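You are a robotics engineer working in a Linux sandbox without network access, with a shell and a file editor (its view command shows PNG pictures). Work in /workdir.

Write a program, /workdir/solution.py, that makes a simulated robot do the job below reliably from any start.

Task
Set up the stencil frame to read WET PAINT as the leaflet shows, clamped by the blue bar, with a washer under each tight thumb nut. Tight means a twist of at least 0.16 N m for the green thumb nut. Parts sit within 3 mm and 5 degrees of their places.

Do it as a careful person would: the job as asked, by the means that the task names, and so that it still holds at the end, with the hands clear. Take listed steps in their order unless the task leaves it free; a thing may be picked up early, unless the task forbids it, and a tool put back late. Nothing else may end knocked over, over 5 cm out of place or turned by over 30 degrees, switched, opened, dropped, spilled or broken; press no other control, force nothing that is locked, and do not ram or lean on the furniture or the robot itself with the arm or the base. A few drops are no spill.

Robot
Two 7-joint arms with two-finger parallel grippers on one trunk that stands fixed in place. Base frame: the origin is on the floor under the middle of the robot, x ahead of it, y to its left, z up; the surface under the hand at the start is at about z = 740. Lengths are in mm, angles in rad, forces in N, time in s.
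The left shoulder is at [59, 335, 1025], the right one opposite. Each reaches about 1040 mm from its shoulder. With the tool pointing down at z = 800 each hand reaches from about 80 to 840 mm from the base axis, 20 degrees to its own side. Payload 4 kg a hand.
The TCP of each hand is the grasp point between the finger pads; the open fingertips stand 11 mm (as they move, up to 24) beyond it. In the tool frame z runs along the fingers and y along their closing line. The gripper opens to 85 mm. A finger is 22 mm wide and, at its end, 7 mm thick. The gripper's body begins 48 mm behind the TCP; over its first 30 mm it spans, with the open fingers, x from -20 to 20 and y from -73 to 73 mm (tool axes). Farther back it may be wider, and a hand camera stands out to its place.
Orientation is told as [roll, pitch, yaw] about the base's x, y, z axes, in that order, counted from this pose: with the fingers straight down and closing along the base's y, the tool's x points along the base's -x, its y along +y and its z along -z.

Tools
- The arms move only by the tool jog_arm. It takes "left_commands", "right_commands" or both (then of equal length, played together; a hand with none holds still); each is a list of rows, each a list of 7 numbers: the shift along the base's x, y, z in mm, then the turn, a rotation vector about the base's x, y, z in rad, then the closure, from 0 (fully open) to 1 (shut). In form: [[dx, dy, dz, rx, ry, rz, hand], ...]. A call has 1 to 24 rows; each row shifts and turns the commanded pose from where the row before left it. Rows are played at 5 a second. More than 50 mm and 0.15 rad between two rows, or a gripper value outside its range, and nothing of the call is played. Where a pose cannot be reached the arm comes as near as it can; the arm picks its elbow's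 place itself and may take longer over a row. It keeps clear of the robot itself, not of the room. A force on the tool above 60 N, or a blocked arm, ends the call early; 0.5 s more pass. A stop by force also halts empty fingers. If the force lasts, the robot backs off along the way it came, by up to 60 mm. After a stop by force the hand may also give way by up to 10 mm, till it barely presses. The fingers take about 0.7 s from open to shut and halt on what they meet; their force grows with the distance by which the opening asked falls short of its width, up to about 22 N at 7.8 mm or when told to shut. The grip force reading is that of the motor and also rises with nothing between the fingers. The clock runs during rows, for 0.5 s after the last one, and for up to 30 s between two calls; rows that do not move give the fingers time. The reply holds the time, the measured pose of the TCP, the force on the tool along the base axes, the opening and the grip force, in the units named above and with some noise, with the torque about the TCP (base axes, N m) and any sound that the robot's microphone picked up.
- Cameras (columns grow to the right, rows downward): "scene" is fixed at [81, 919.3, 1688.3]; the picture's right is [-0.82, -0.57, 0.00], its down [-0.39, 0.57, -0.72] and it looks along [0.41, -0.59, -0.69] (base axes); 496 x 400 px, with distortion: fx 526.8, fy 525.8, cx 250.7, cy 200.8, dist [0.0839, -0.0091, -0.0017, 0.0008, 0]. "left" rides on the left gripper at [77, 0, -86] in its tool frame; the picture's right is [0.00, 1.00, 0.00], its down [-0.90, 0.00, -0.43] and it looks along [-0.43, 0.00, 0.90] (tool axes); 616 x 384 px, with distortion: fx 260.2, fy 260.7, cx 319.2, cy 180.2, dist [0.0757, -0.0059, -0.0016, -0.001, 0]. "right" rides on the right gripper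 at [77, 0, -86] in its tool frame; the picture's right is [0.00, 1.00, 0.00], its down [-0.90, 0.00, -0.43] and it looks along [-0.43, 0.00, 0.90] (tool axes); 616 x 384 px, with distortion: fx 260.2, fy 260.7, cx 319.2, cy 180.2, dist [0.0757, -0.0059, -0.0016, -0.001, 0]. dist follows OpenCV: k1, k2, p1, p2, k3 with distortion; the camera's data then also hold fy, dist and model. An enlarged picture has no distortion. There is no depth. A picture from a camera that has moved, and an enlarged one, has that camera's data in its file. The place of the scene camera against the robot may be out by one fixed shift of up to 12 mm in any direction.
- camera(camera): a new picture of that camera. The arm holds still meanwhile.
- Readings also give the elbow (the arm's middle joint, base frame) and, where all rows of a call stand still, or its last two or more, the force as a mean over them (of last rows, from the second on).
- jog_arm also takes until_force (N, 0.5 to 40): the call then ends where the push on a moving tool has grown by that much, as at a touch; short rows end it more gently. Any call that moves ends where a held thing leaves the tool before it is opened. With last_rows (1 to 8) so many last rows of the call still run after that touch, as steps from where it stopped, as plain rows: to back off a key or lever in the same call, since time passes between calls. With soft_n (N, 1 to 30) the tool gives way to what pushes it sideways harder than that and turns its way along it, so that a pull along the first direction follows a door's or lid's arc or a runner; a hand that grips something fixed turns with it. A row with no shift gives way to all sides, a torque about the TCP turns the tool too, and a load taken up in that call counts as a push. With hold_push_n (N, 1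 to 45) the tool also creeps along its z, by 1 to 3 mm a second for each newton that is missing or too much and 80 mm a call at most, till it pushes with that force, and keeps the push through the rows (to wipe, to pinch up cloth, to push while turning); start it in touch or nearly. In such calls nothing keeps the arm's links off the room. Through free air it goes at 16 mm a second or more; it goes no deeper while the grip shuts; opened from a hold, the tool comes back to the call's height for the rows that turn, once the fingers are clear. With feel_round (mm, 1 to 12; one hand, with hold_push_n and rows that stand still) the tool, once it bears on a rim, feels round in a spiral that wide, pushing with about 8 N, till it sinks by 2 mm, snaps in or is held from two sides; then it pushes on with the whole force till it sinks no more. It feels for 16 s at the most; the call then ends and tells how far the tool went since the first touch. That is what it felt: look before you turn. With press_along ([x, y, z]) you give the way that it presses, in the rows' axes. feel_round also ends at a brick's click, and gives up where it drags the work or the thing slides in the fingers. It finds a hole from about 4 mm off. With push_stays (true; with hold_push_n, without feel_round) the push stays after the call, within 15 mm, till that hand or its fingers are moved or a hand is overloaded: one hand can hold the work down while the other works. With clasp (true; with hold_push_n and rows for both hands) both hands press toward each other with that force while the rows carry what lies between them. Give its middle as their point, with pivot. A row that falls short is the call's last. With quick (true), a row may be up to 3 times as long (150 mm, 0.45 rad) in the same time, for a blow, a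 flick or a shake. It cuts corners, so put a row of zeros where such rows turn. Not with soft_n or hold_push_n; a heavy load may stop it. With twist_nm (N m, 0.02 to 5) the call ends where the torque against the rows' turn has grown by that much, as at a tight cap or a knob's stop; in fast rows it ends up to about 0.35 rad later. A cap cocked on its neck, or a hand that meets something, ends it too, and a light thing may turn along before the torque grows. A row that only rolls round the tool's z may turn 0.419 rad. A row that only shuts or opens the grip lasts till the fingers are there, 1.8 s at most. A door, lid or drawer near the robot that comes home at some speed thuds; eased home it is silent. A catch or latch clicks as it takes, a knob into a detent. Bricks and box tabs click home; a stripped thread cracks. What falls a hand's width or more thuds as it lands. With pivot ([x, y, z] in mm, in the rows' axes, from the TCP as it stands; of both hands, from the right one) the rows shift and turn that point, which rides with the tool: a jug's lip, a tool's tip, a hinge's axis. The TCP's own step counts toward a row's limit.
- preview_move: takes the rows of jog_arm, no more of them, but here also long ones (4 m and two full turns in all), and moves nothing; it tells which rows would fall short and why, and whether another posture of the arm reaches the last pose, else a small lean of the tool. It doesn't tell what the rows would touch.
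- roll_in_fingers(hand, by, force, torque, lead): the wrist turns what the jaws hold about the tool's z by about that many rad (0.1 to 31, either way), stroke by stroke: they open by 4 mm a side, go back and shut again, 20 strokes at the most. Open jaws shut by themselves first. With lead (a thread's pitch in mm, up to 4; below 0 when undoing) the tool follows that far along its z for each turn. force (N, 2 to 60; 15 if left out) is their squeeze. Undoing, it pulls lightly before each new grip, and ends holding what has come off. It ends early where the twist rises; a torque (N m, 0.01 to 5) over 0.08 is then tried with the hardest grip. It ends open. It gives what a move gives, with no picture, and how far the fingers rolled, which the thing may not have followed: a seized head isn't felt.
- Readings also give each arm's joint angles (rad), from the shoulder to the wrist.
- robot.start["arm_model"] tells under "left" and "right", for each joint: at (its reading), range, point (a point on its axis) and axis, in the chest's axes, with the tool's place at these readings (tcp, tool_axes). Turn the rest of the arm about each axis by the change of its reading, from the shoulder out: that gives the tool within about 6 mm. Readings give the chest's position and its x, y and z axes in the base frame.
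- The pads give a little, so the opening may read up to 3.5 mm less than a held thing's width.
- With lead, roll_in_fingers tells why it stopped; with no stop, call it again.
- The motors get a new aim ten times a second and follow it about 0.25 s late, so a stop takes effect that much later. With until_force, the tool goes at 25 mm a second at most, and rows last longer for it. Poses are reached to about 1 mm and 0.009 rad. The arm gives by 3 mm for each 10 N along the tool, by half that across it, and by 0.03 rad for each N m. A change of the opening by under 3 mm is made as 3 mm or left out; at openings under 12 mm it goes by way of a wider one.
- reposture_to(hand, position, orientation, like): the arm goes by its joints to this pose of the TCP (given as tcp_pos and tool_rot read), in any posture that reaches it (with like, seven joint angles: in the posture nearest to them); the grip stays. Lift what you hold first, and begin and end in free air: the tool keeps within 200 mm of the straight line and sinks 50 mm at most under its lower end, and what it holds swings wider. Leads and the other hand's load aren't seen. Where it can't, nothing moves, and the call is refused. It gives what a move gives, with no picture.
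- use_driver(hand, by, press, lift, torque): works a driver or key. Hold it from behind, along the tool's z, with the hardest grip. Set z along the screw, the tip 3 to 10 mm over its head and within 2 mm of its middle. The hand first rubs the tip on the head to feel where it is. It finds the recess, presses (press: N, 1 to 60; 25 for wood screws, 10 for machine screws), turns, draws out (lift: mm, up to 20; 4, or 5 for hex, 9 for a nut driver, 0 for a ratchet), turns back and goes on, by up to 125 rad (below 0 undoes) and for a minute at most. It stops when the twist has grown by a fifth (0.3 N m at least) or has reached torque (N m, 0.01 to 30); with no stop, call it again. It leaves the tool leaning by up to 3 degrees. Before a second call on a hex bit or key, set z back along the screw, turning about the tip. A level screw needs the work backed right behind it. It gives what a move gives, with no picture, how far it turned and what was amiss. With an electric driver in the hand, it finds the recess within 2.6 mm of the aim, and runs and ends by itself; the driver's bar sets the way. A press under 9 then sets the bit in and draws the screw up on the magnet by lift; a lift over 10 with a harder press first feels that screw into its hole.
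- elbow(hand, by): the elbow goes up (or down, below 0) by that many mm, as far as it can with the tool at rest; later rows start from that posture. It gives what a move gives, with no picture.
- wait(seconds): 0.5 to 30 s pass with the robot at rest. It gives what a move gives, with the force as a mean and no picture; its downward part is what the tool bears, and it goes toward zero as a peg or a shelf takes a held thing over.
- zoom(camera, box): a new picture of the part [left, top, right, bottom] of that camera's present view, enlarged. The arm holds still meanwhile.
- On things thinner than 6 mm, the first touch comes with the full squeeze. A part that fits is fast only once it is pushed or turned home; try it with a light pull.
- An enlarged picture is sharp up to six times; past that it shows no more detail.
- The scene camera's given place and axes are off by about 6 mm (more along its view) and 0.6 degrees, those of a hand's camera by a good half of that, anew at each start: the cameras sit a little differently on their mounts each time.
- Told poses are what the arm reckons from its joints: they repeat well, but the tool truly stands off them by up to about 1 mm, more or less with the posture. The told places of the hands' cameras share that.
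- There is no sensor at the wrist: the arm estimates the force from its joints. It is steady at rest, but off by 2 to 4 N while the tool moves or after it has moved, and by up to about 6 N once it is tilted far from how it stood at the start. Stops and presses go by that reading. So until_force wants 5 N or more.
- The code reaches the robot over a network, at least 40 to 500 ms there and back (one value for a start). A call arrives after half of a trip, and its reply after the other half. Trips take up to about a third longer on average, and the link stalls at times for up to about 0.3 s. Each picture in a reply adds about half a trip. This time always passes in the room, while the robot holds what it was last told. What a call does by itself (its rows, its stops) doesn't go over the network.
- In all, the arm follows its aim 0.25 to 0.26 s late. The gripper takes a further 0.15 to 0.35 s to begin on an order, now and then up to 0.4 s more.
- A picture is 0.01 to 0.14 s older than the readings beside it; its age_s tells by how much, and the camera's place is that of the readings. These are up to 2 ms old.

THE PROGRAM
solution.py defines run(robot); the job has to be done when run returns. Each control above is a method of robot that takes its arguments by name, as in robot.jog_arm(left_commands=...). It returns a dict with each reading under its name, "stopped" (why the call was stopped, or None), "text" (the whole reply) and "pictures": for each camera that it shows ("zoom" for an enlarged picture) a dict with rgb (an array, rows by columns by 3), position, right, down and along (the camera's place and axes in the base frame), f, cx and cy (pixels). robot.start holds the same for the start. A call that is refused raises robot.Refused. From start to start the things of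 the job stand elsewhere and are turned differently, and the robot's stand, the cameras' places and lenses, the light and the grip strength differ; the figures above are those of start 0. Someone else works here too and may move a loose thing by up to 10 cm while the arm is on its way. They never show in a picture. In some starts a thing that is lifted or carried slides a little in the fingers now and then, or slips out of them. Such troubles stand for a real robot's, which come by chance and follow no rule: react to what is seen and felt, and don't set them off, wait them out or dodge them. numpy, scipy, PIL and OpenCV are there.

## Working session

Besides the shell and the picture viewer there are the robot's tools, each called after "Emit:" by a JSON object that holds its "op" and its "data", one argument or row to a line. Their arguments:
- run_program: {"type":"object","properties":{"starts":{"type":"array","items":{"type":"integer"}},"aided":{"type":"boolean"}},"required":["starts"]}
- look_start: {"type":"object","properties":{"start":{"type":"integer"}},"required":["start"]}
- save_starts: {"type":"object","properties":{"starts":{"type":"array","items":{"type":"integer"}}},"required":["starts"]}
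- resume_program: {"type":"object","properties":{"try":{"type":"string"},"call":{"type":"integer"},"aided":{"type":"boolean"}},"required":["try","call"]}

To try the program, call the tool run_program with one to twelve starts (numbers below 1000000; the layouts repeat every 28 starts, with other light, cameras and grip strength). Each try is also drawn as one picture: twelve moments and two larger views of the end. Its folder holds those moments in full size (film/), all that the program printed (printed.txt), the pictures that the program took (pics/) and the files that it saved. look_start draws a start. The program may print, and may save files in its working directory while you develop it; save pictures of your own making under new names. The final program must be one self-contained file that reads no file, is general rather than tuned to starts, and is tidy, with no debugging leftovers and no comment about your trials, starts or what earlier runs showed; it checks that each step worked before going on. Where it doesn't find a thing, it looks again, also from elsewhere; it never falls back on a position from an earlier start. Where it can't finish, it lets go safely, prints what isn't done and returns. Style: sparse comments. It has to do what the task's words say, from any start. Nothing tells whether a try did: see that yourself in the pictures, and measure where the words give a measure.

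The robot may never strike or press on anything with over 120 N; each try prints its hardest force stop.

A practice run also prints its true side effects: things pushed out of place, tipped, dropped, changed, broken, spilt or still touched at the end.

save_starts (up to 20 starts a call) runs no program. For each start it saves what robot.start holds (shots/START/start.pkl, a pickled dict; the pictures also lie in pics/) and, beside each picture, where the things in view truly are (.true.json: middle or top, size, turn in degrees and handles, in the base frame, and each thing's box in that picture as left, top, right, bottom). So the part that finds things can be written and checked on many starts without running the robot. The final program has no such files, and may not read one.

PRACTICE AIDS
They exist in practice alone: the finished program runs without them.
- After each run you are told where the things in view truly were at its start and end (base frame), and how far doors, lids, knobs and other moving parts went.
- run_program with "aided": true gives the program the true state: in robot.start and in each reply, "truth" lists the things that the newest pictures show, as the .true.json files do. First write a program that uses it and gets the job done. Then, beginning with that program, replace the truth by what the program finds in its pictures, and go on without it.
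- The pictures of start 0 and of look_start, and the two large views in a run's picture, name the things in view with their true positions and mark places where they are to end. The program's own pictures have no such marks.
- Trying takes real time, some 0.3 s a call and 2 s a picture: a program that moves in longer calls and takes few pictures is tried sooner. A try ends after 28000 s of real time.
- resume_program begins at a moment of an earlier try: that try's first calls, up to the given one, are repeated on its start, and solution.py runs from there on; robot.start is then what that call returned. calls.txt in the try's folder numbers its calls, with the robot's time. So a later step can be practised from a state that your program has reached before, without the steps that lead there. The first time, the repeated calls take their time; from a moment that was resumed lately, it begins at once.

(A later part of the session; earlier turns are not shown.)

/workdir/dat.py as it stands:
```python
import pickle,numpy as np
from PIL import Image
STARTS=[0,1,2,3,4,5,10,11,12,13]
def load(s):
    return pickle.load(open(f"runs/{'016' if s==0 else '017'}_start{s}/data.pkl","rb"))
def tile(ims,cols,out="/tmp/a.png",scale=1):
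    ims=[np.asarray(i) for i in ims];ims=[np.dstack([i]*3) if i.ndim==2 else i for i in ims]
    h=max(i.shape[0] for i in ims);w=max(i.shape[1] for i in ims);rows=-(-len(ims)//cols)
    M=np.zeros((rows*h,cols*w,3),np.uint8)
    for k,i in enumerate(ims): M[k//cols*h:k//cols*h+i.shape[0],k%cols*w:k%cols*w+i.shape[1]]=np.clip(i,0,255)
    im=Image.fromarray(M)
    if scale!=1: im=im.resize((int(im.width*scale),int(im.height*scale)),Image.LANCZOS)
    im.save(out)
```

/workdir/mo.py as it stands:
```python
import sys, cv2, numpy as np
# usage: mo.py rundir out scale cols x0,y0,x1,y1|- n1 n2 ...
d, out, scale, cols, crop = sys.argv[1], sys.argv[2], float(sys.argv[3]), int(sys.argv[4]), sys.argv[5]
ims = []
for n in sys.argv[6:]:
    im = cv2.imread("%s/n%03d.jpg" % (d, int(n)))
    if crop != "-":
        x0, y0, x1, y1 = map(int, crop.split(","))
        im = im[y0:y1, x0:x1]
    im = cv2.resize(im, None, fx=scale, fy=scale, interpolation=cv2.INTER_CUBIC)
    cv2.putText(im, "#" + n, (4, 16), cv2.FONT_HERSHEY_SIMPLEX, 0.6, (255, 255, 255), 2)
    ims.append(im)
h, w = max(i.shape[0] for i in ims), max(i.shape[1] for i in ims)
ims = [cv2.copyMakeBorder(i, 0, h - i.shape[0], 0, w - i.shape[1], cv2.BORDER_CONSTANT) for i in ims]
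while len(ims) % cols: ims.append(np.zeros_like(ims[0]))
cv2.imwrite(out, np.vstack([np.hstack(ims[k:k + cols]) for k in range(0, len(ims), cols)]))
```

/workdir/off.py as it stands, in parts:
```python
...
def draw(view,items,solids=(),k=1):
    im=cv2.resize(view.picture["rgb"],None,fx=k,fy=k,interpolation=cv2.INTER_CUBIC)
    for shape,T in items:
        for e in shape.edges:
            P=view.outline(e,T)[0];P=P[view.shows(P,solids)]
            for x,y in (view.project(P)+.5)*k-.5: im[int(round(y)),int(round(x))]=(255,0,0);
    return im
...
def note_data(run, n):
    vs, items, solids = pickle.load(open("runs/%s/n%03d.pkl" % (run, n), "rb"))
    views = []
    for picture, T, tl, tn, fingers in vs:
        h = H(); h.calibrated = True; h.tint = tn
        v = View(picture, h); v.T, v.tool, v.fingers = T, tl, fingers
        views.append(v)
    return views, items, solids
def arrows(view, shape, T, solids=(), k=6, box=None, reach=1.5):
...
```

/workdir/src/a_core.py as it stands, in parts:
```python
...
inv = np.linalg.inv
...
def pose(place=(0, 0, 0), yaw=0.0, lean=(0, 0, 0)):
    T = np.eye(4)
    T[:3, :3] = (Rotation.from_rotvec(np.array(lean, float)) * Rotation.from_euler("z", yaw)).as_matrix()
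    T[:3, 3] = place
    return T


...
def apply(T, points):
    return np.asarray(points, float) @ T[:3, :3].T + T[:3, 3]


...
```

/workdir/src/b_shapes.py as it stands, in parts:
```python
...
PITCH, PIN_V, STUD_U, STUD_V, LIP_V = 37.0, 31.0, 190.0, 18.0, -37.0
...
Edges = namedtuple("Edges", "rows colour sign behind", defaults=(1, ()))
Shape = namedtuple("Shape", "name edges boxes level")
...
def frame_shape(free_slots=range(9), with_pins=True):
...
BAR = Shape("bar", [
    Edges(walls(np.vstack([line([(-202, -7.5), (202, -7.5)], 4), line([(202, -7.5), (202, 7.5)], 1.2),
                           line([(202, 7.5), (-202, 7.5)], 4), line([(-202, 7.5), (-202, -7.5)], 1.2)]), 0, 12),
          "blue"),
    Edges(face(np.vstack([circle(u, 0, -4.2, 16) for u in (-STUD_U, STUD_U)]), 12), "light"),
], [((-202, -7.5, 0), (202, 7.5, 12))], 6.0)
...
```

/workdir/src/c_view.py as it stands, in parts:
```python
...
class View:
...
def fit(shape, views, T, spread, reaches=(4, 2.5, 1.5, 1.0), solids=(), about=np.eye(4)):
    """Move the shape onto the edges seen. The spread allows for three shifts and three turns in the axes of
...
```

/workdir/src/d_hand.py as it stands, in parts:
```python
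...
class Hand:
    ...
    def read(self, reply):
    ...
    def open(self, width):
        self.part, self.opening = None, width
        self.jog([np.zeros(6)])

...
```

```bash
cd /workdir && grep -n -B6 -A10 "missed the T" runs/033_start7/printed.txt; grep -n -A48 "PLAN bar" runs/033_start7/printed.txt | head -62; python mo.py runs/033_start7 /tmp/a.png 1 1 - 130 139
```

```text
55-  #43 frame l frame q1.00 s0.25 (0.0 -0.3 -0.9 | -0.07 0.12 -0.01)
56-  #44 seated l stencil q1.00 s0.46 (0.2 -0.2 -0.4 | -0.74 0.02 -0.26)
57-  sits [[0.31, -0.12, -0.85], [0.31, -0.21, -0.85], [0.0, -0.16, 0.03]]
58-PLAN T stencil (688.4 31.1 739.9 | -0.10 0.27 -90.14) (0, 'left', '(0.0 -37.0 28.8 | 0.00 0.00 180.00)')
59-  #45 examine 0.85 l stencil q0.94 s0.96 (688.5 29.3 739.9 | -0.24 -0.15 -90.05)
60-  pick (0.1 -0.4 -0.1 | 0.25 0.16 0.17) 0.0
61:TROUBLE Trouble the fingers missed the T stencil
62-  #46 examine 0.78 l stencil q0.99 s1.00 (694.2 -35.2 739.6 | 0.08 0.09 -58.06)
63-PLAN T stencil (694.2 -35.2 739.6 | 0.08 0.09 -58.06) (3, 'right', '(0.0 -37.0 28.8 | 0.00 0.00 180.00)')
64-  #47 examine 0.81 r stencil q0.94 s0.95 (696.5 -34.7 740.1 | -0.17 -0.30 -58.29)
65-  pick (0.3 -0.0 -0.5 | -0.17 -0.02 -0.39) 2.0
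66-  #48 frame r frame q1.00 s0.29 (-0.1 0.9 -0.3 | -0.02 -0.11 0.05)
67-  #49 grip r stencil q0.89 s0.64 (0.5 -0.0 1.6 | -0.02 -0.56 -0.44)
68-  miss [[0.36, -1.13, 19.76], [0.36, -1.1, 19.58], [0.45, -1.12, 19.51]]
69-  #50 frame r frame q0.99 s0.22 (-0.2 -0.1 -0.3 | -0.01 0.00 0.04)
70-  #51 grip r stencil q0.97 s0.57 (0.1 -0.0 0.0 | -0.02 -0.16 -0.05)
71-  miss [[3.63, 0.18, -0.56], [3.62, 0.04, -0.61], [3.14, 0.11, -0.12]]
189:PLAN bar (445.7 147.4 739.9 | -0.01 -0.02 84.57) (-6, 'right', '(0.0 0.0 28.8 | 0.00 0.00 0.00)')
190-  #124 confirm r bar q0.77 s0.69 (447.9 147.2 739.2 | -0.70 0.05 84.65)
191-  pick (0.6 -0.2 -0.6 | -0.19 0.21 0.14) 14.8
192-  #125 frame r frame q0.98 s0.23 (0.0 0.9 0.1 | -0.01 -0.14 -0.01)
193-  #126 frame l frame q1.00 s0.29 (0.1 -0.3 0.2 | 0.06 -0.05 -0.11)
194-  #127 grip r bar q0.66 s0.36 (-0.7 0.5 3.9 | -0.15 0.95 -0.85)
195-  miss [[-0.17, 0.67, 3.31], [-0.11, -4.35, -1.01]]
196-  #128 frame r frame q0.85 s0.11 (0.0 0.4 0.0 | -0.00 -0.00 0.12)
197-  #129 frame l frame q1.00 s0.30 (0.0 -0.5 0.2 | 0.02 -0.07 -0.11)
198-  #130 grip r bar q0.77 s0.36 (1.0 -0.3 0.3 | -0.19 -1.39 0.35)
199-  miss [[0.74, -1.82, -4.39], [0.83, 1.3, 3.26]]
200-  #131 frame r frame q0.81 s0.12 (0.0 0.4 0.0 | -0.00 -0.00 0.12)
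201-  #132 frame l frame q1.00 s0.31 (0.0 -0.3 0.1 | 0.02 -0.04 -0.12)
202-  #133 grip r bar q0.73 s0.36 (-0.2 0.0 0.1 | -0.18 0.25 -0.06)
203-  miss [[0.24, -0.2, 0.2], [0.24, -1.2, -0.69]]
204-  #134 frame r frame q0.88 s0.11 (0.0 0.4 0.0 | -0.00 -0.00 0.13)
205-  #135 frame l frame q1.00 s0.31 (-0.0 -0.5 0.2 | 0.02 -0.06 -0.14)
206-  #136 grip r bar q0.75 s0.36 (0.0 -0.1 -0.8 | -0.20 -0.44 0.06)
207-  miss [[0.09, -1.36, -0.7], [0.12, 1.66, 2.42]]
208-  #137 frame r frame q0.88 s0.11 (-0.0 0.2 0.0 | -0.00 -0.00 0.21)
209-  #138 frame l frame q1.00 s0.30 (0.0 -0.2 0.1 | 0.03 -0.04 -0.20)
210-  #139 grip r bar q0.71 s0.36 (0.0 0.1 -1.5 | -0.20 0.59 -0.11)
211-  miss [[-0.15, 0.17, 3.91], [-0.11, -0.25, -1.86]]
212-  #140 frame r frame q0.88 s0.11 (0.0 0.5 0.0 | -0.00 -0.00 0.12)
213-  #141 frame l frame q1.00 s0.30 (0.0 -0.5 0.0 | 0.00 -0.04 -0.10)
214-  #142 grip r bar q0.74 s0.36 (-0.2 -0.1 2.0 | -0.19 -0.27 0.12)
215-  miss [[-0.37, -1.92, -1.38], [-0.36, 0.97, -1.28]]
216-TROUBLE Trouble the bar won't line up
217-  #143 bar  bar q0.95 s1.00 (474.4 105.6 739.9 | 0.00 0.04 88.50)
218:PLAN bar (474.4 105.6 739.9 | 0.00 0.04 88.50) (-8, 'right', '(0.0 0.0 28.8 | 0.00 0.00 0.00)')
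219-  #144 confirm r bar q0.76 s0.69 (475.0 105.5 739.9 | -0.13 0.04 88.56)
220-  pick (0.0 0.2 0.3 | -0.07 -0.13 0.16) 14.8
221-  #145 frame r frame q0.85 s0.12 (-0.0 0.2 0.0 | -0.00 -0.00 0.11)
222-  #146 frame l frame q1.00 s0.29 (-0.1 -0.3 0.0 | 0.04 -0.06 -0.15)
223-  #147 grip r bar q0.61 s0.36 (-1.4 0.6 4.7 | -0.14 1.55 -0.83)
224-  miss [[-1.21, 1.22, 6.13], [-0.98, -3.59, -6.24]]
225-  #148 frame r frame q0.92 s0.10 (0.0 0.4 0.0 | -0.00 -0.00 0.15)
226-  #149 frame l frame q1.00 s0.30 (0.0 -0.4 0.1 | -0.00 -0.07 -0.14)
227-  #150 grip r bar q0.76 s0.36 (1.0 -0.3 -0.4 | -0.20 -1.16 0.34)
228-  miss [[0.8, -1.32, -2.78], [0.89, 2.51, 4.27]]
229-  #151 frame r frame q0.88 s0.11 (0.0 0.4 0.0 | -0.00 -0.00 0.17)
230-  #152 frame l frame q1.00 s0.30 (-0.0 -0.4 0.1 | 0.01 -0.05 -0.17)
231-  #153 grip r bar q0.70 s0.36 (-0.4 0.1 -0.4 | -0.18 0.48 -0.14)
232-  miss [[-0.26, 0.09, 2.23], [-0.25, -0.11, -1.24]]
233-  #154 frame r frame q1.00 s0.07 (0.0 0.7 0.0 | -0.00 -0.00 0.17)
234-  #155 frame l frame q1.00 s0.32 (-0.0 -0.7 0.3 | 0.01 -0.11 -0.17)
235-  #156 grip r bar q0.81 s0.38 (-0.1 -0.1 -2.5 | -0.18 -0.01 0.16)
236-  down False [[-0.32, -0.65, 6.69], [-0.31, -0.25, 3.3]]
237-  #157 frame l frame q1.00 s0.29 (0.0 -0.0 -0.0 | 0.02 -0.02 -0.01)
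238-  #158 seated l bar q0.95 s0.34 (0.8 1.2 -8.2 | 0.43 0.42 -0.17)
239-  sits [[-0.81, -0.64, -9.54]]
240-  #159 frame r frame q1.00 s0.32 (-0.7 0.1 -0.0 | 0.06 0.04 0.11)
241-  #160 seated r bar q0.78 s0.36 (-0.8 2.3 -6.3 | 0.27 -0.15 -0.11)
242-  sits [[0.79, -2.7, -6.84]]
243-PLAN washer (589.2 407.2 755.8 | -0.01 0.05 71.41) (2, 'left', '(0.0 0.0 20.6 | 0.00 0.00 -90.00)')
244-  #161 examine 0.78 l rest q0.99 s1.00 (588.4 408.0 740.3 | -0.28 -0.47 71.41)
245-  pick (0.2 -0.0 -0.6 | -0.15 0.21 0.03) 20.0
246-  #162 frame l frame q1.00 s0.24 (0.1 -0.3 -0.7 | 0.00 0.13 -0.04)
247-  #163 grip l washer q1.00 s0.78 (-0.5 0.5 1.4 | 0.01 0.16 -0.00)
248-  miss [[-1.03, 1.98, -2.39]]
249-  #164 frame l frame q1.00 s0.17 (0.4 -0.2 -0.3 | -0.04 -0.01 -0.05)
250-  #165 grip l washer q1.00 s0.78 (-0.2 -0.1 0.1 | 0.01 -0.25 0.00)
```

View /tmp/a.png

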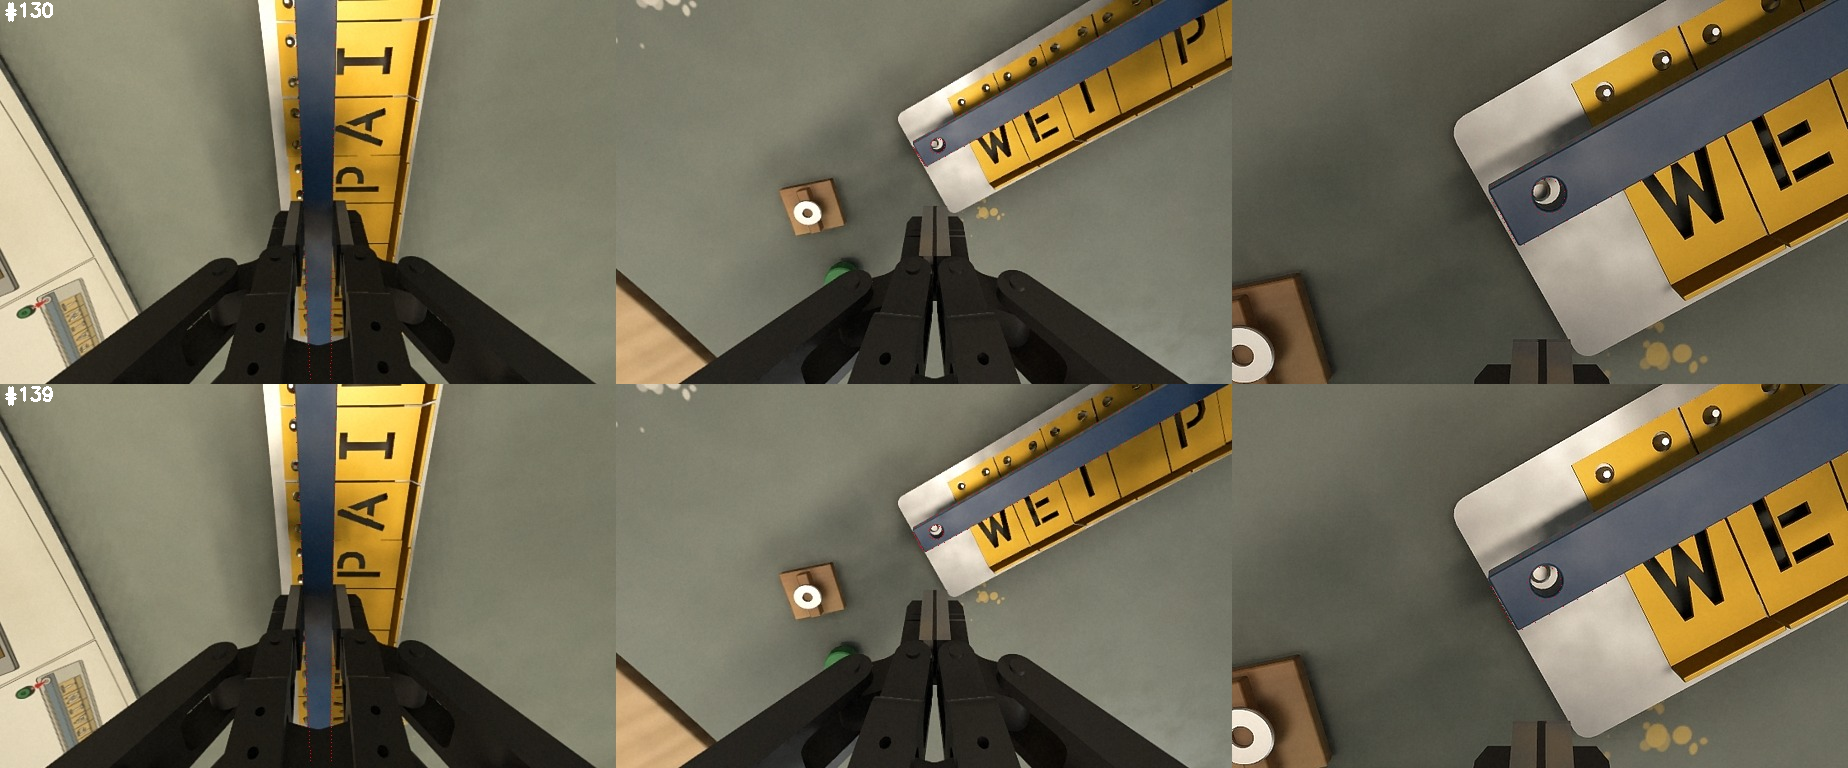

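```bash
cd /workdir && cat > t5.py <<'EOF'
from off import *
import re, glob, sys
old = View.layer
def layer(self, colour):
    if colour.startswith("x") and colour not in self.layers:
        rgb = cv2.GaussianBlur((self.picture["rgb"] / self.tint).astype(np.float32), (0, 0), 0.7)
        total = rgb.sum(2) + 20
        r, g, b = np.moveaxis(rgb / total[..., None], 2, 0)
        around = cv2.GaussianBlur(total, (0, 0), 12)
        if colour == "x1": L = 4 * (b - r) * total / around
        if colour == "x2": L = np.clip((b - r) / 0.22, -3, 1)
        if colour == "x3": L = (5 * (b - r) - 0.7) * total / around
        if colour == "x4": L = (4 * (b - r) - 1.2) * total / around
        if colour == "x5": L = (5 * (b - r) - 0.7) * total / cv2.GaussianBlur(total, (0, 0), 40)
        self.layers[colour] = L.astype(np.float32)
    return old(self, colour)
View.layer = layer
def bar(colour):
    return Shape("bar", [Edges(BAR.edges[0].rows, colour), BAR.edges[1]], BAR.boxes, 6.0)
def notes(run, kind):
    return [int(m.group(1)) for m in re.finditer(r"#(\d+) %s . bar" % kind, open("runs/%s/printed.txt" % run).read())]
def load(run, n):
    views, items, solids = note_data(run, n)
    for v in views: v.fingers = v.fingers + [(v.fingers[0][0], ((-20, -73, -80), (20, 73, -48)))]
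    return views, items, solids
if __name__ == "__main__":
  for run in ("028_start1", "029_start3", "029_start6", "033_start0", "033_start2", "033_start4", "033_start7"):
    for n in notes(run, "seated")[:3]:
        views, items, solids = load(run, n)
        frame = note_data(run, n - 1)[1][0][1]
        seat = pose((0, STUD_V, 13))
        end = np.sign(apply(inv(frame), views[0].T[:3, 3])[0])
        out = []
        for colour in ("blue", "x1", "x2", "x3", "x4", "x5"):
            f = fit(bar(colour), views, frame @ seat, [1, 1, 1.5, 0.004, 0.004, 0.004], (3, 2, 1.5, 1), solids)
            m = apply(inv(frame) @ f.T, (190 * end, 0, 0)) - apply(seat, (190 * end, 0, 0))
            out.append("%s q%.2f %4.1f %4.1f %4.1f" % (colour, f.quality, *m))
        print(run[4:], n, " | ".join(out))
EOF
python t5.py
```

```text
start1 142 blue q0.73  2.5 -0.5 -2.8 | x1 q0.94  2.2 -0.7 -0.5 | x2 q0.78  2.2 -0.4 -1.2 | x3 q0.96  2.3 -0.7 -0.5 | x4 q0.95  2.3 -0.7 -0.7 | x5 q0.96  2.3 -0.7 -0.5
start3 140 blue q0.91 -1.0 -0.8  1.7 | x1 q0.99 -1.2 -1.2 -0.6 | x2 q0.88 -1.1 -1.3  1.7 | x3 q0.95 -1.1 -1.2 -1.0 | x4 q0.94 -1.1 -1.2 -1.2 | x5 q0.95 -1.1 -1.2 -1.0
start6 140 blue q0.71  0.4 -0.2 -1.1 | x1 q0.91  0.8 -0.7  0.9 | x2 q0.78  0.7 -0.2 -0.2 | x3 q0.97  0.6 -0.7  0.4 | x4 q0.95  0.6 -0.7  0.4 | x5 q0.96  0.6 -0.7  0.4
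start0 154 blue q0.73 -0.8 -2.0 -6.5 | x1 q0.88 -0.1 -0.4 -2.8 | x2 q0.85 -0.4 -0.6 -3.2 | x3 q0.98 -0.2 -0.3 -2.5 | x4 q0.97 -0.3 -0.3 -2.6 | x5 q0.98 -0.2 -0.3 -2.5
start0 156 blue q0.52 -0.1 -1.2 -1.7 | x1 q0.83 -0.3 -1.2 -1.3 | x2 q0.85  0.0 -0.9 -0.3 | x3 q0.94 -0.1 -1.2 -1.5 | x4 q0.91 -0.1 -1.2 -1.7 | x5 q0.93 -0.1 -1.1 -1.4
start0 158 blue q0.73 -0.8 -2.0 -6.6 | x1 q0.88 -0.1 -0.3 -2.6 | x2 q0.86 -0.4 -0.7 -3.4 | x3 q0.98 -0.2 -0.3 -2.5 | x4 q0.97 -0.2 -0.3 -2.5 | x5 q0.98 -0.2 -0.2 -2.4
start2 151 blue q0.65 -0.6  2.6 -3.9 | x1 q0.85 -0.3  2.2 -3.5 | x2 q0.93 -0.6  2.3 -3.3 | x3 q0.97 -0.5  2.3 -3.5 | x4 q0.96 -0.5  2.3 -3.4 | x5 q0.97 -0.5  2.2 -3.3
start2 153 blue q0.91  0.3 -0.4 -7.4 | x1 q0.75 -0.4  0.3 -1.5 | x2 q1.00 -0.1 -0.4 -6.6 | x3 q1.00 -0.3  0.3 -1.3 | x4 q1.00 -0.3  0.3 -1.1 | x5 q1.00 -0.3  0.3 -1.2
start4 141 blue q0.95 -0.5 -0.7 -6.4 | x1 q0.73  0.2  0.2 -0.6 | x2 q1.00 -0.2 -0.8 -6.4 | x3 q1.00  0.1  0.1 -0.7 | x4 q1.00  0.1  0.1 -0.8 | x5 q1.00  0.1  0.1 -0.6
start4 143 blue q0.70  0.5  2.4 -4.9 | x1 q0.82  0.2  1.9 -4.2 | x2 q0.93  0.5  2.3 -4.7 | x3 q0.95  0.3  1.8 -4.0 | x4 q0.93  0.3  1.8 -3.9 | x5 q0.95  0.3  1.7 -3.8
start7 158 blue q0.95 -0.8 -0.6 -9.5 | x1 q0.75  0.2  0.7 -1.0 | x2 q0.98 -0.3 -0.3 -6.8 | x3 q1.00  0.0  0.6 -1.6 | x4 q0.99  0.0  0.6 -1.8 | x5 q1.00  0.0  0.6 -1.5
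start7 160 blue q0.78  0.8 -2.7 -6.8 | x1 q0.88  0.0 -0.7 -0.8 | x2 q0.84  0.4 -1.2 -2.1 | x3 q1.00  0.3 -0.9 -1.6 | x4 q1.00  0.3 -0.9 -1.7 | x5 q1.00  0.3 -0.9 -1.6
```

```bash
cd /workdir && cat > t6.py <<'EOF'
from t5 import *
ims=[]
for run,n in (("033_start2",151),("033_start4",143)):
    views, items, solids = load(run, n)
    frame = note_data(run, n - 1)[1][0][1]
    seat = pose((0, STUD_V, 13))
    f = fit(bar("x3"), views, frame @ seat, [1, 1, 1.5, 0.004, 0.004, 0.004], (3, 2, 1.5, 1), solids)
    ims.append(np.hstack([arrows(views[1], bar("x3"), T, solids, k=2, reach=1.0) for T in (f.T,)] + [draw(views[1], [(frame_shape([]), frame),(BAR, frame@seat)], solids, k=2)])[:, 200:2264])
cv2.imwrite("/tmp/a.png", cv2.resize(np.vstack(ims), None, fx=0.8, fy=0.8)[..., ::-1])
EOF
python t6.py
```

```text
(no output)
```

View /tmp/a.png

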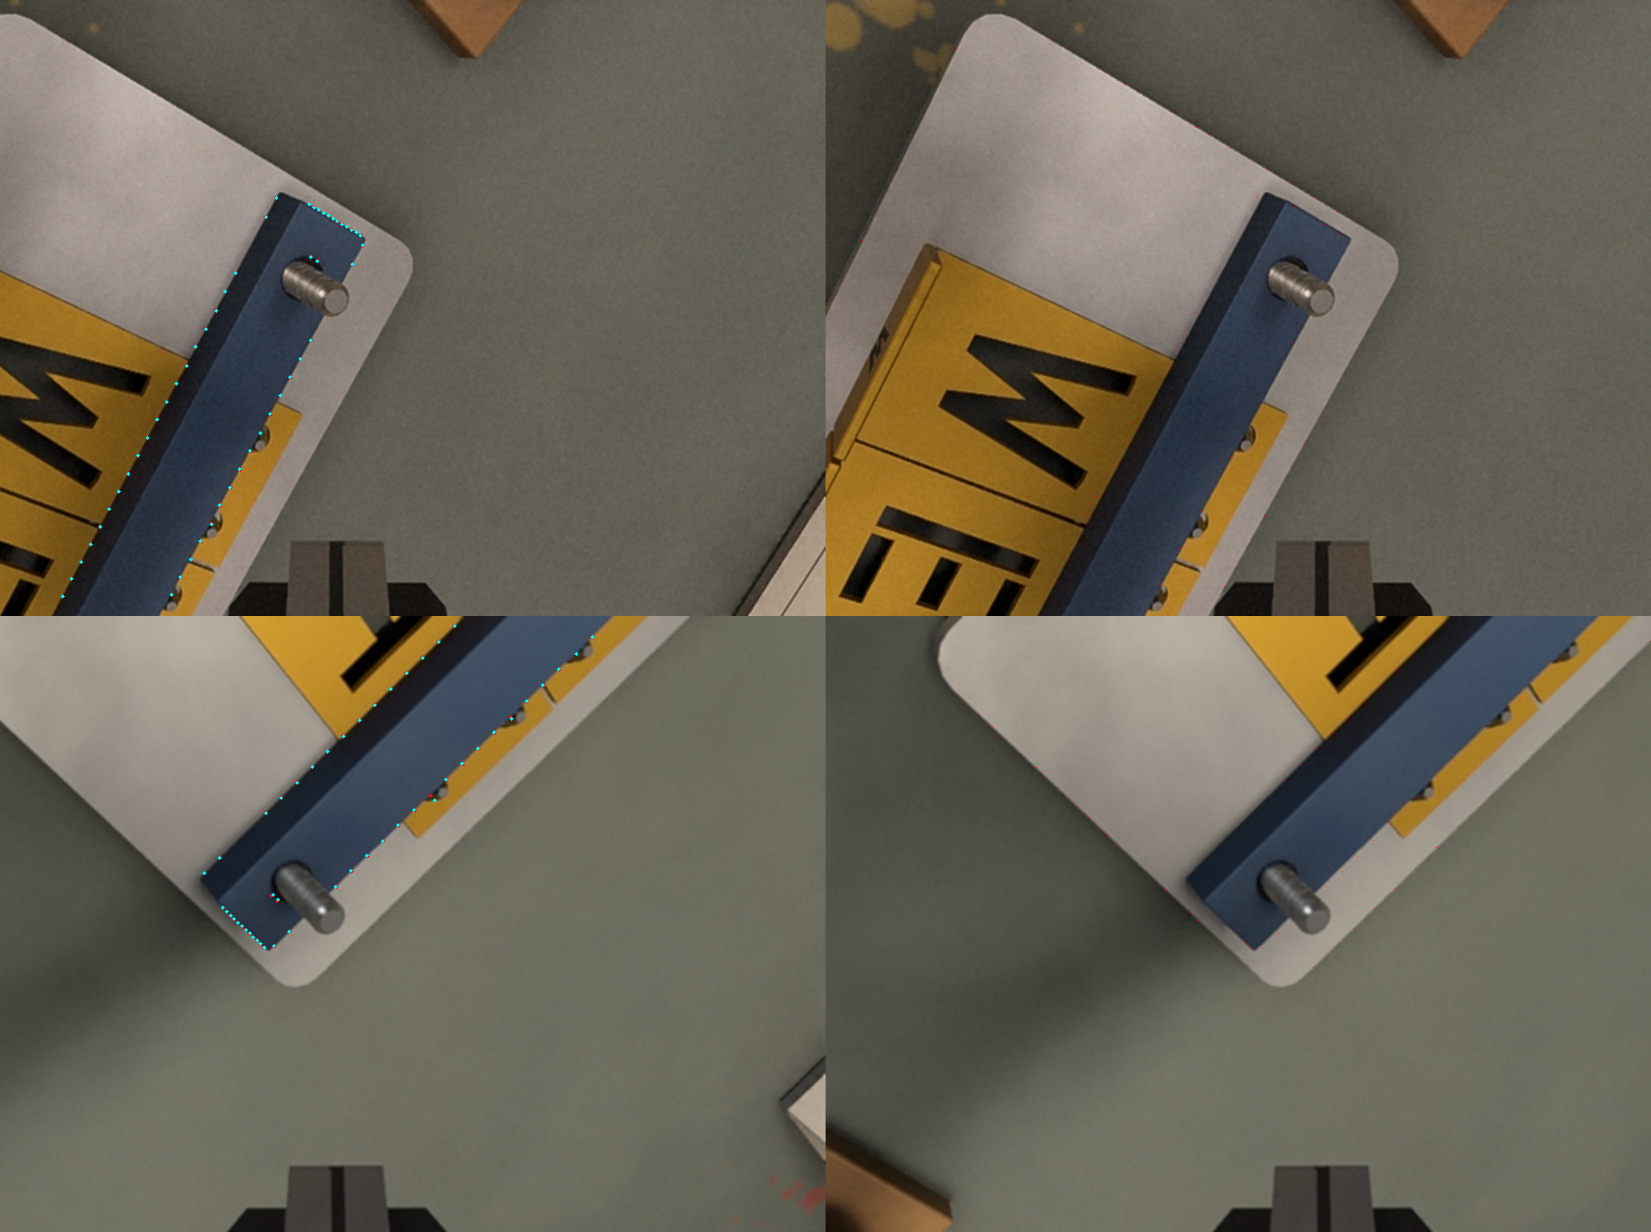

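```bash
cd /workdir && cat > t6.py <<'EOF'
from t5 import *
for run in ("028_start1", "029_start6", "033_start0", "033_start2", "033_start4", "033_start7"):
    first = {}
    for n in notes(run, "grip"):
        views, items, solids = load(run, n)
        tool_ = views[0].tool
        out = []
        for colour in ("blue", "x3"):
            T0 = items[0][1]
            pads = inv(T0) @ tool_ @ pose((0, 0, 18))
            f = fit(bar(colour), views, T0, [4, 0.5, 1.5, 0.002, 0.1, 0.01], (10, 7, 4, 2.5, 1.5, 1), solids, pads)
            ends = apply(inv(tool_) @ f.T, [(-190, 0, 0), (190, 0, 0)])
            ends = ends[ends[:, 0].argsort()]
            out.append("%s q%.2f x %5.1f y %5.1f %5.1f z %5.1f %5.1f" % (colour, f.quality, ends[:, 0].mean(), *ends[:, 1], *ends[:, 2]))
        print(run[4:], n, " | ".join(out))
EOF
python t6.py
```

```text
start1 127 blue q0.80 x  -0.0 y  -0.4   0.6 z  30.0  28.5 | x3 q0.93 x   0.2 y  -0.4   0.5 z  29.9  29.7
start1 130 blue q0.84 x  -0.0 y   0.1   0.2 z  28.9  29.4 | x3 q0.96 x   0.2 y  -0.0   0.2 z  29.3  30.6
start1 133 blue q0.81 x   0.1 y  -0.0   0.2 z  29.4  29.7 | x3 q0.96 x   0.2 y  -0.1   0.2 z  29.8  30.6
start1 136 blue q0.83 x   0.2 y   0.2   0.0 z  29.3  30.3 | x3 q0.96 x   0.4 y   0.1  -0.0 z  29.6  31.0
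start1 139 blue q0.57 x   0.1 y  -0.2   0.3 z  28.7  34.9 | x3 q0.77 x   0.3 y   0.2  -0.0 z  27.7  30.5
start6 125 blue q0.81 x   1.8 y   0.5  -0.4 z  28.3  30.4 | x3 q0.93 x   2.0 y   0.4  -0.2 z  28.3  30.1
start6 128 blue q0.87 x   1.3 y  -0.3   0.5 z  29.2  29.4 | x3 q0.96 x   1.4 y  -0.3   0.4 z  29.5  30.1
start6 131 blue q0.87 x  -2.9 y  -0.3   0.3 z  28.2  30.0 | x3 q0.98 x  -2.7 y  -0.3   0.4 z  28.4  30.5
start6 134 blue q0.82 x   1.1 y  -0.4   0.6 z  29.0  30.0 | x3 q0.96 x   1.4 y  -0.4   0.6 z  29.4  30.4
start6 137 blue q0.58 x   0.9 y  -0.0   0.2 z  29.2  35.1 | x3 q0.78 x   1.2 y  -0.5   0.6 z  27.8  30.1
start0 140 blue q0.82 x  -1.6 y   1.2  -1.0 z  30.3  29.7 | x3 q0.92 x  -1.4 y   1.0  -0.7 z  29.7  30.4
start0 143 blue q0.84 x  -1.5 y   1.0  -0.8 z  29.0  30.2 | x3 q0.93 x  -1.3 y   0.9  -0.5 z  28.8  30.4
start0 146 blue q0.81 x  -1.5 y   0.7  -0.6 z  28.5  30.6 | x3 q0.94 x  -1.3 y   0.7  -0.3 z  28.7  30.8
start0 149 blue q0.82 x  -1.8 y   0.9  -0.6 z  29.9  30.1 | x3 q0.95 x  -1.5 y   0.9  -0.4 z  30.1  30.3
start0 152 blue q0.60 x  -1.5 y   0.8  -0.5 z  27.6  37.2 | x3 q0.82 x  -1.3 y   0.4  -0.1 z  26.5  30.9
start2 128 blue q0.68 x   0.1 y  -1.2   0.0 z  33.3  34.0 | x3 q0.78 x   1.1 y   0.3  -0.8 z  26.4  31.8
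start2 131 blue q0.82 x   0.1 y  -0.3  -0.4 z  34.8  33.1 | x3 q0.86 x   0.6 y   0.7  -1.0 z  30.6  30.4
start2 134 blue q0.79 x  -0.4 y  -0.2  -0.5 z  35.0  33.2 | x3 q0.83 x  -0.2 y  -0.5  -0.5 z  36.9  27.2
start2 137 blue q0.77 x  -0.1 y  -0.1  -0.7 z  33.9  32.9 | x3 q0.79 x   0.0 y  -0.5  -0.6 z  36.3  26.6
start2 140 blue q0.85 x  -0.4 y   0.6  -1.4 z  20.7  44.5 | x3 q0.92 x   0.1 y   0.4  -1.3 z  22.3  40.2
start2 143 blue q0.80 x  -0.8 y  -0.1  -0.9 z  22.7  46.1 | x3 q0.90 x  -0.3 y   0.1  -1.2 z  21.9  40.5
start2 146 blue q0.75 x  -0.8 y  -0.3  -0.8 z  23.4  46.7 | x3 q0.80 x   0.0 y   1.1  -1.6 z  17.9  45.1
start2 149 blue q0.85 x  -0.6 y   0.1  -1.2 z  19.6  42.4 | x3 q0.89 x  -0.2 y   0.7  -1.5 z  17.3  42.7
start4 130 blue q0.81 x  -0.3 y   0.6  -1.0 z  28.3  30.8 | x3 q0.80 x  -0.4 y   2.3  -1.9 z  30.5  29.8
start4 133 blue q0.82 x  -0.7 y  -0.1  -0.6 z  27.2  28.8 | x3 q0.88 x  -0.6 y  -0.1  -0.6 z  27.4  30.4
start4 136 blue q0.82 x  -0.3 y  -0.1  -0.6 z  27.4  29.4 | x3 q0.89 x  -0.2 y  -0.1  -0.6 z  27.7  30.8
start4 139 blue q0.74 x  -1.0 y  -0.5  -0.2 z  26.9  32.6 | x3 q0.93 x  -0.8 y  -0.4  -0.3 z  26.9  30.2
start7 127 blue q0.69 x  -1.3 y   4.2  -2.5 z  40.3  30.3 | x3 q0.89 x  -0.5 y   0.8  -0.7 z  27.3  34.3
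start7 130 blue q0.81 x  -0.6 y   2.1  -1.4 z  33.0  35.4 | x3 q0.90 x  -0.2 y   0.7  -0.6 z  26.5  34.4
start7 133 blue q0.81 x  -0.7 y   2.6  -1.6 z  34.9  34.1 | x3 q0.84 x  -0.1 y   0.6  -0.5 z  26.6  35.2
start7 136 blue q0.82 x  -0.8 y   2.4  -1.4 z  32.9  34.7 | x3 q0.88 x  -0.2 y   0.9  -0.5 z  26.2  34.4
start7 139 blue q0.75 x  -0.7 y   3.1  -1.7 z  34.1  31.2 | x3 q0.81 x   0.0 y   1.0  -0.5 z  25.6  34.4
start7 142 blue q0.81 x  -0.9 y   2.3  -1.2 z  33.6  34.5 | x3 q0.85 x  -0.3 y   0.6  -0.2 z  26.2  36.3
start7 147 blue q0.70 x  -1.4 y   4.1  -2.4 z  41.8  27.8 | x3 q0.88 x  -0.2 y   0.8  -0.6 z  29.0  31.1
start7 150 blue q0.83 x  -0.4 y   2.3  -1.5 z  35.8  30.6 | x3 q0.87 x  -0.1 y   0.8  -0.6 z  28.9  31.2
start7 153 blue q0.75 x  -0.8 y   3.3  -2.0 z  38.5  28.6 | x3 q0.85 x  -0.1 y   0.9  -0.6 z  28.3  31.7
start7 156 blue q0.84 x  -0.8 y   2.1  -1.2 z  33.3  26.8 | x3 q0.93 x  -0.3 y   0.8  -0.6 z  28.0  31.0
```

```bash
cd /workdir && cat > t6.py <<'EOF'
from t5 import *
ims=[]
for run,n in (("033_start2",128),("033_start2",134),("033_start2",146),("033_start7",139)):
    views, items, solids = load(run, n)
    tool_ = views[0].tool; T0 = items[0][1]; pads = inv(T0) @ tool_ @ pose((0, 0, 18))
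    f = fit(bar("x3"), views, T0, [4, 0.5, 1.5, 0.002, 0.1, 0.01], (10, 7, 4, 2.5, 1.5, 1), solids, pads)
    a = arrows(views[0], bar("x3"), f.T, solids, k=2, reach=1.0)[:, 450:850]
    ims.append(np.hstack([a, arrows(views[2], bar("x3"), f.T, solids, k=2, reach=1.0)[:, 300:1100]]))
cv2.imwrite("/tmp/a.png", cv2.resize(np.vstack([np.hstack(ims[:2]), np.hstack(ims[2:])]), None, fx=0.75, fy=0.75)[..., ::-1])
EOF
python t6.py; grep -n -A40 "PLAN bar" runs/033_start2/printed.txt | grep -E "miss|down|pick|grip"
```

```text
191-  pick (-0.8 -0.1 0.1 | 0.24 0.13 -0.06) 15.1
194-  #128 grip l bar q0.66 s0.37 (-0.5 -0.5 4.0 | 0.17 -0.04 0.16)
195-  miss [[4.44, 0.13, 2.48], [4.43, -0.81, -0.06]]
198-  #131 grip l bar q0.77 s0.37 (-0.2 0.2 1.2 | 0.23 0.34 -0.18)
199-  miss [[-1.31, 0.34, -1.29], [-1.31, -0.18, 0.48]]
202-  #134 grip l bar q0.74 s0.37 (-0.5 0.0 0.3 | 0.17 0.05 -0.02)
203-  miss [[0.57, 0.03, 0.26], [0.56, 0.45, -0.83]]
206-  #137 grip l bar q0.71 s0.37 (0.3 0.0 -0.7 | 0.19 -0.17 -0.04)
207-  miss [[-0.03, 0.04, 0.52], [-0.03, 0.51, 0.44]]
210-  #140 grip l bar q0.82 s0.39 (0.8 0.0 -0.9 | 0.21 -3.77 -0.21)
211-  down True [[1.0, -0.68, -3.3], [-0.15, 1.32, 26.22]]
214-  #143 grip l bar q0.77 s0.36 (-0.5 -0.0 1.6 | 0.15 0.07 0.18)
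215-  miss [[1.08, -0.14, -11.97], [0.2, 0.67, 13.97]]
218-  #146 grip l bar q0.72 s0.36 (0.1 0.0 0.1 | 0.22 -0.03 0.03)
219-  miss [[0.08, 0.49, -0.08], [0.08, -0.01, 0.74]]
222-  #149 grip l bar q0.83 s0.39 (0.1 0.0 -3.3 | 0.21 -0.02 -0.07)
223-  down False [[0.15, -0.37, 4.03], [0.15, 0.17, 6.21]]Traceback (most recent call last):
  File "/workdir/t6.py", line 8, in <module>
    ims.append(np.hstack([a, arrows(views[2], bar("x3"), f.T, solids, k=2, reach=1.0)[:, 300:1100]]))
               ~~~~~~~~~^^^^^^^^^^^^^^^^^^^^^^^^^^^^^^^^^^^^^^^^^^^^^^^^^^^^^^^^^^^^^^^^^^^^^^^^^^^^
    return _nx.concatenate(arrs, 1, dtype=dtype, casting=casting)
           ~~~~~~~~~~~~~~~^^^^^^^^^^^^^^^^^^^^^^^^^^^^^^^^^^^^^^^
ValueError: all the input array dimensions except for the concatenation axis must match exactly, but along dimension 0, the array at index 0 has size 768 and the array at index 1 has size 770
```

View /tmp/a.png

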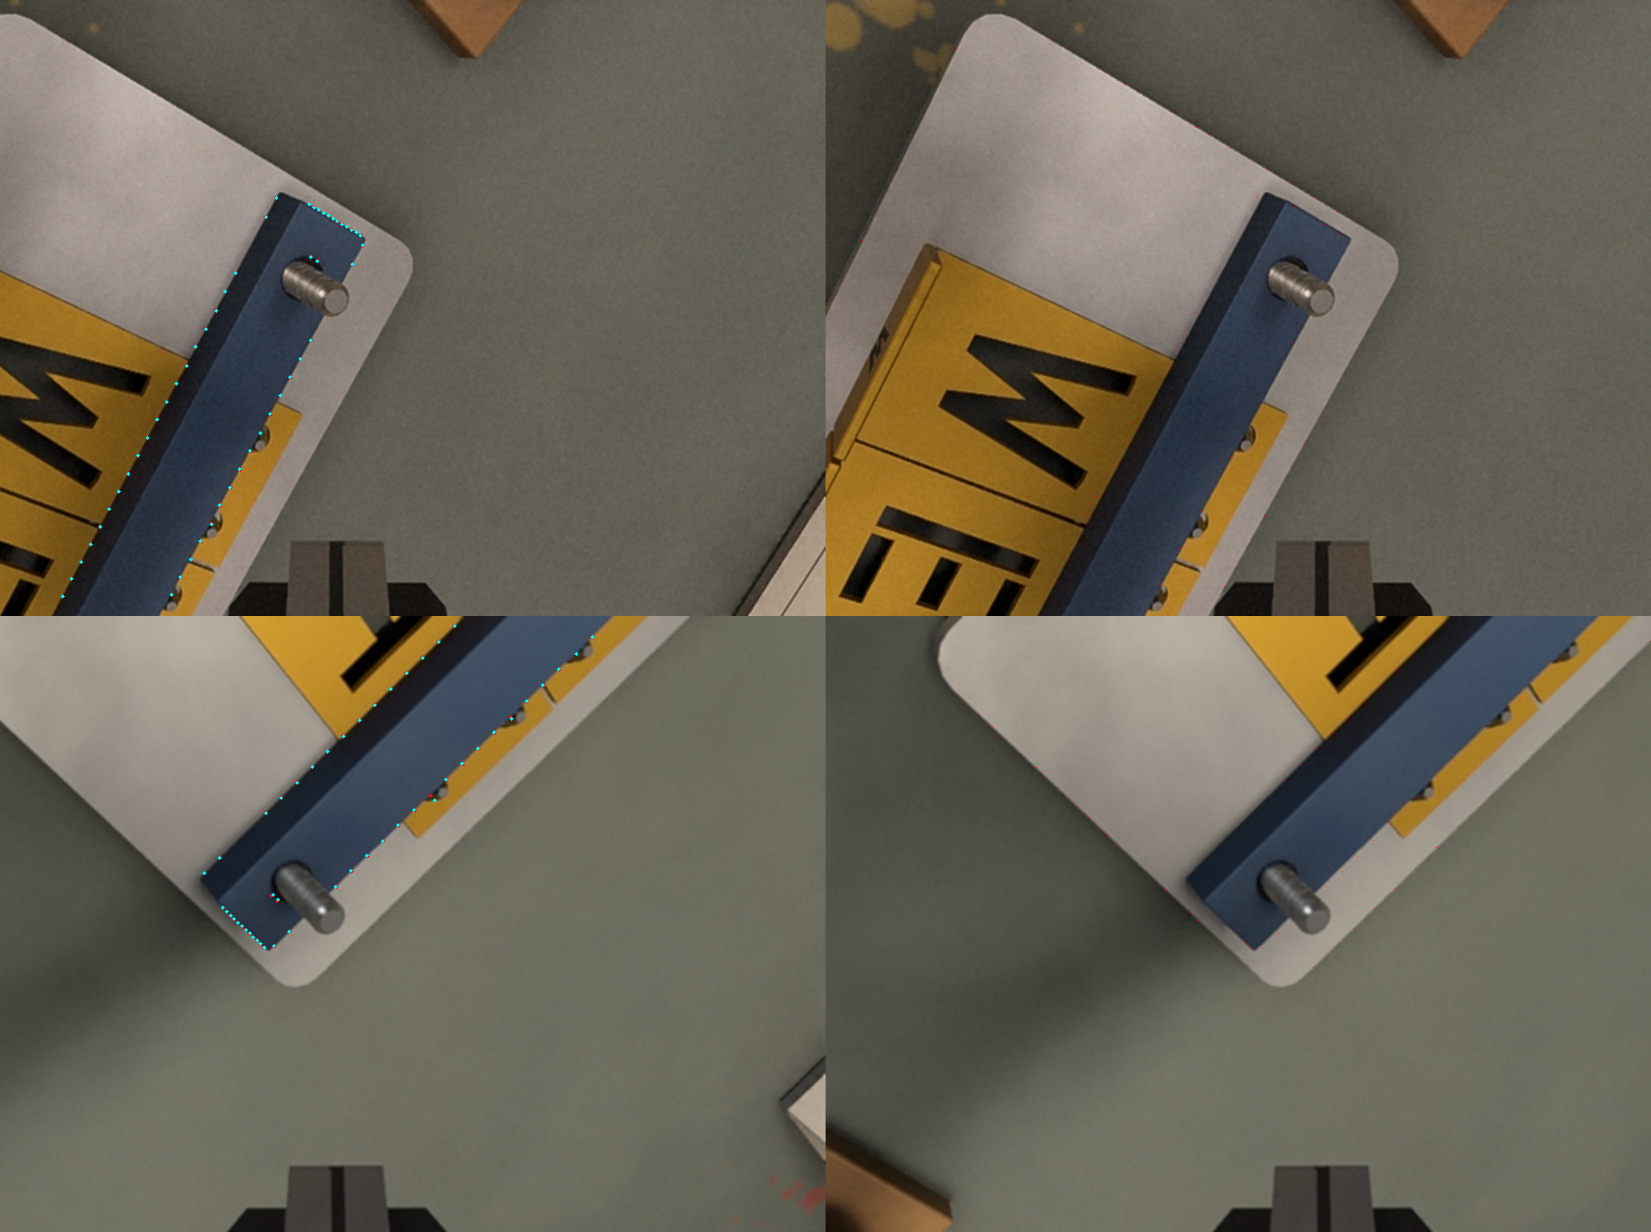

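```bash
cd /workdir && sed -i 's/\[:, 450:850\]/[:768, 450:850]/; s/\[:, 300:1100\]/[:768, 300:1100]/' t6.py && python t6.py
```

```text
(no output)
```

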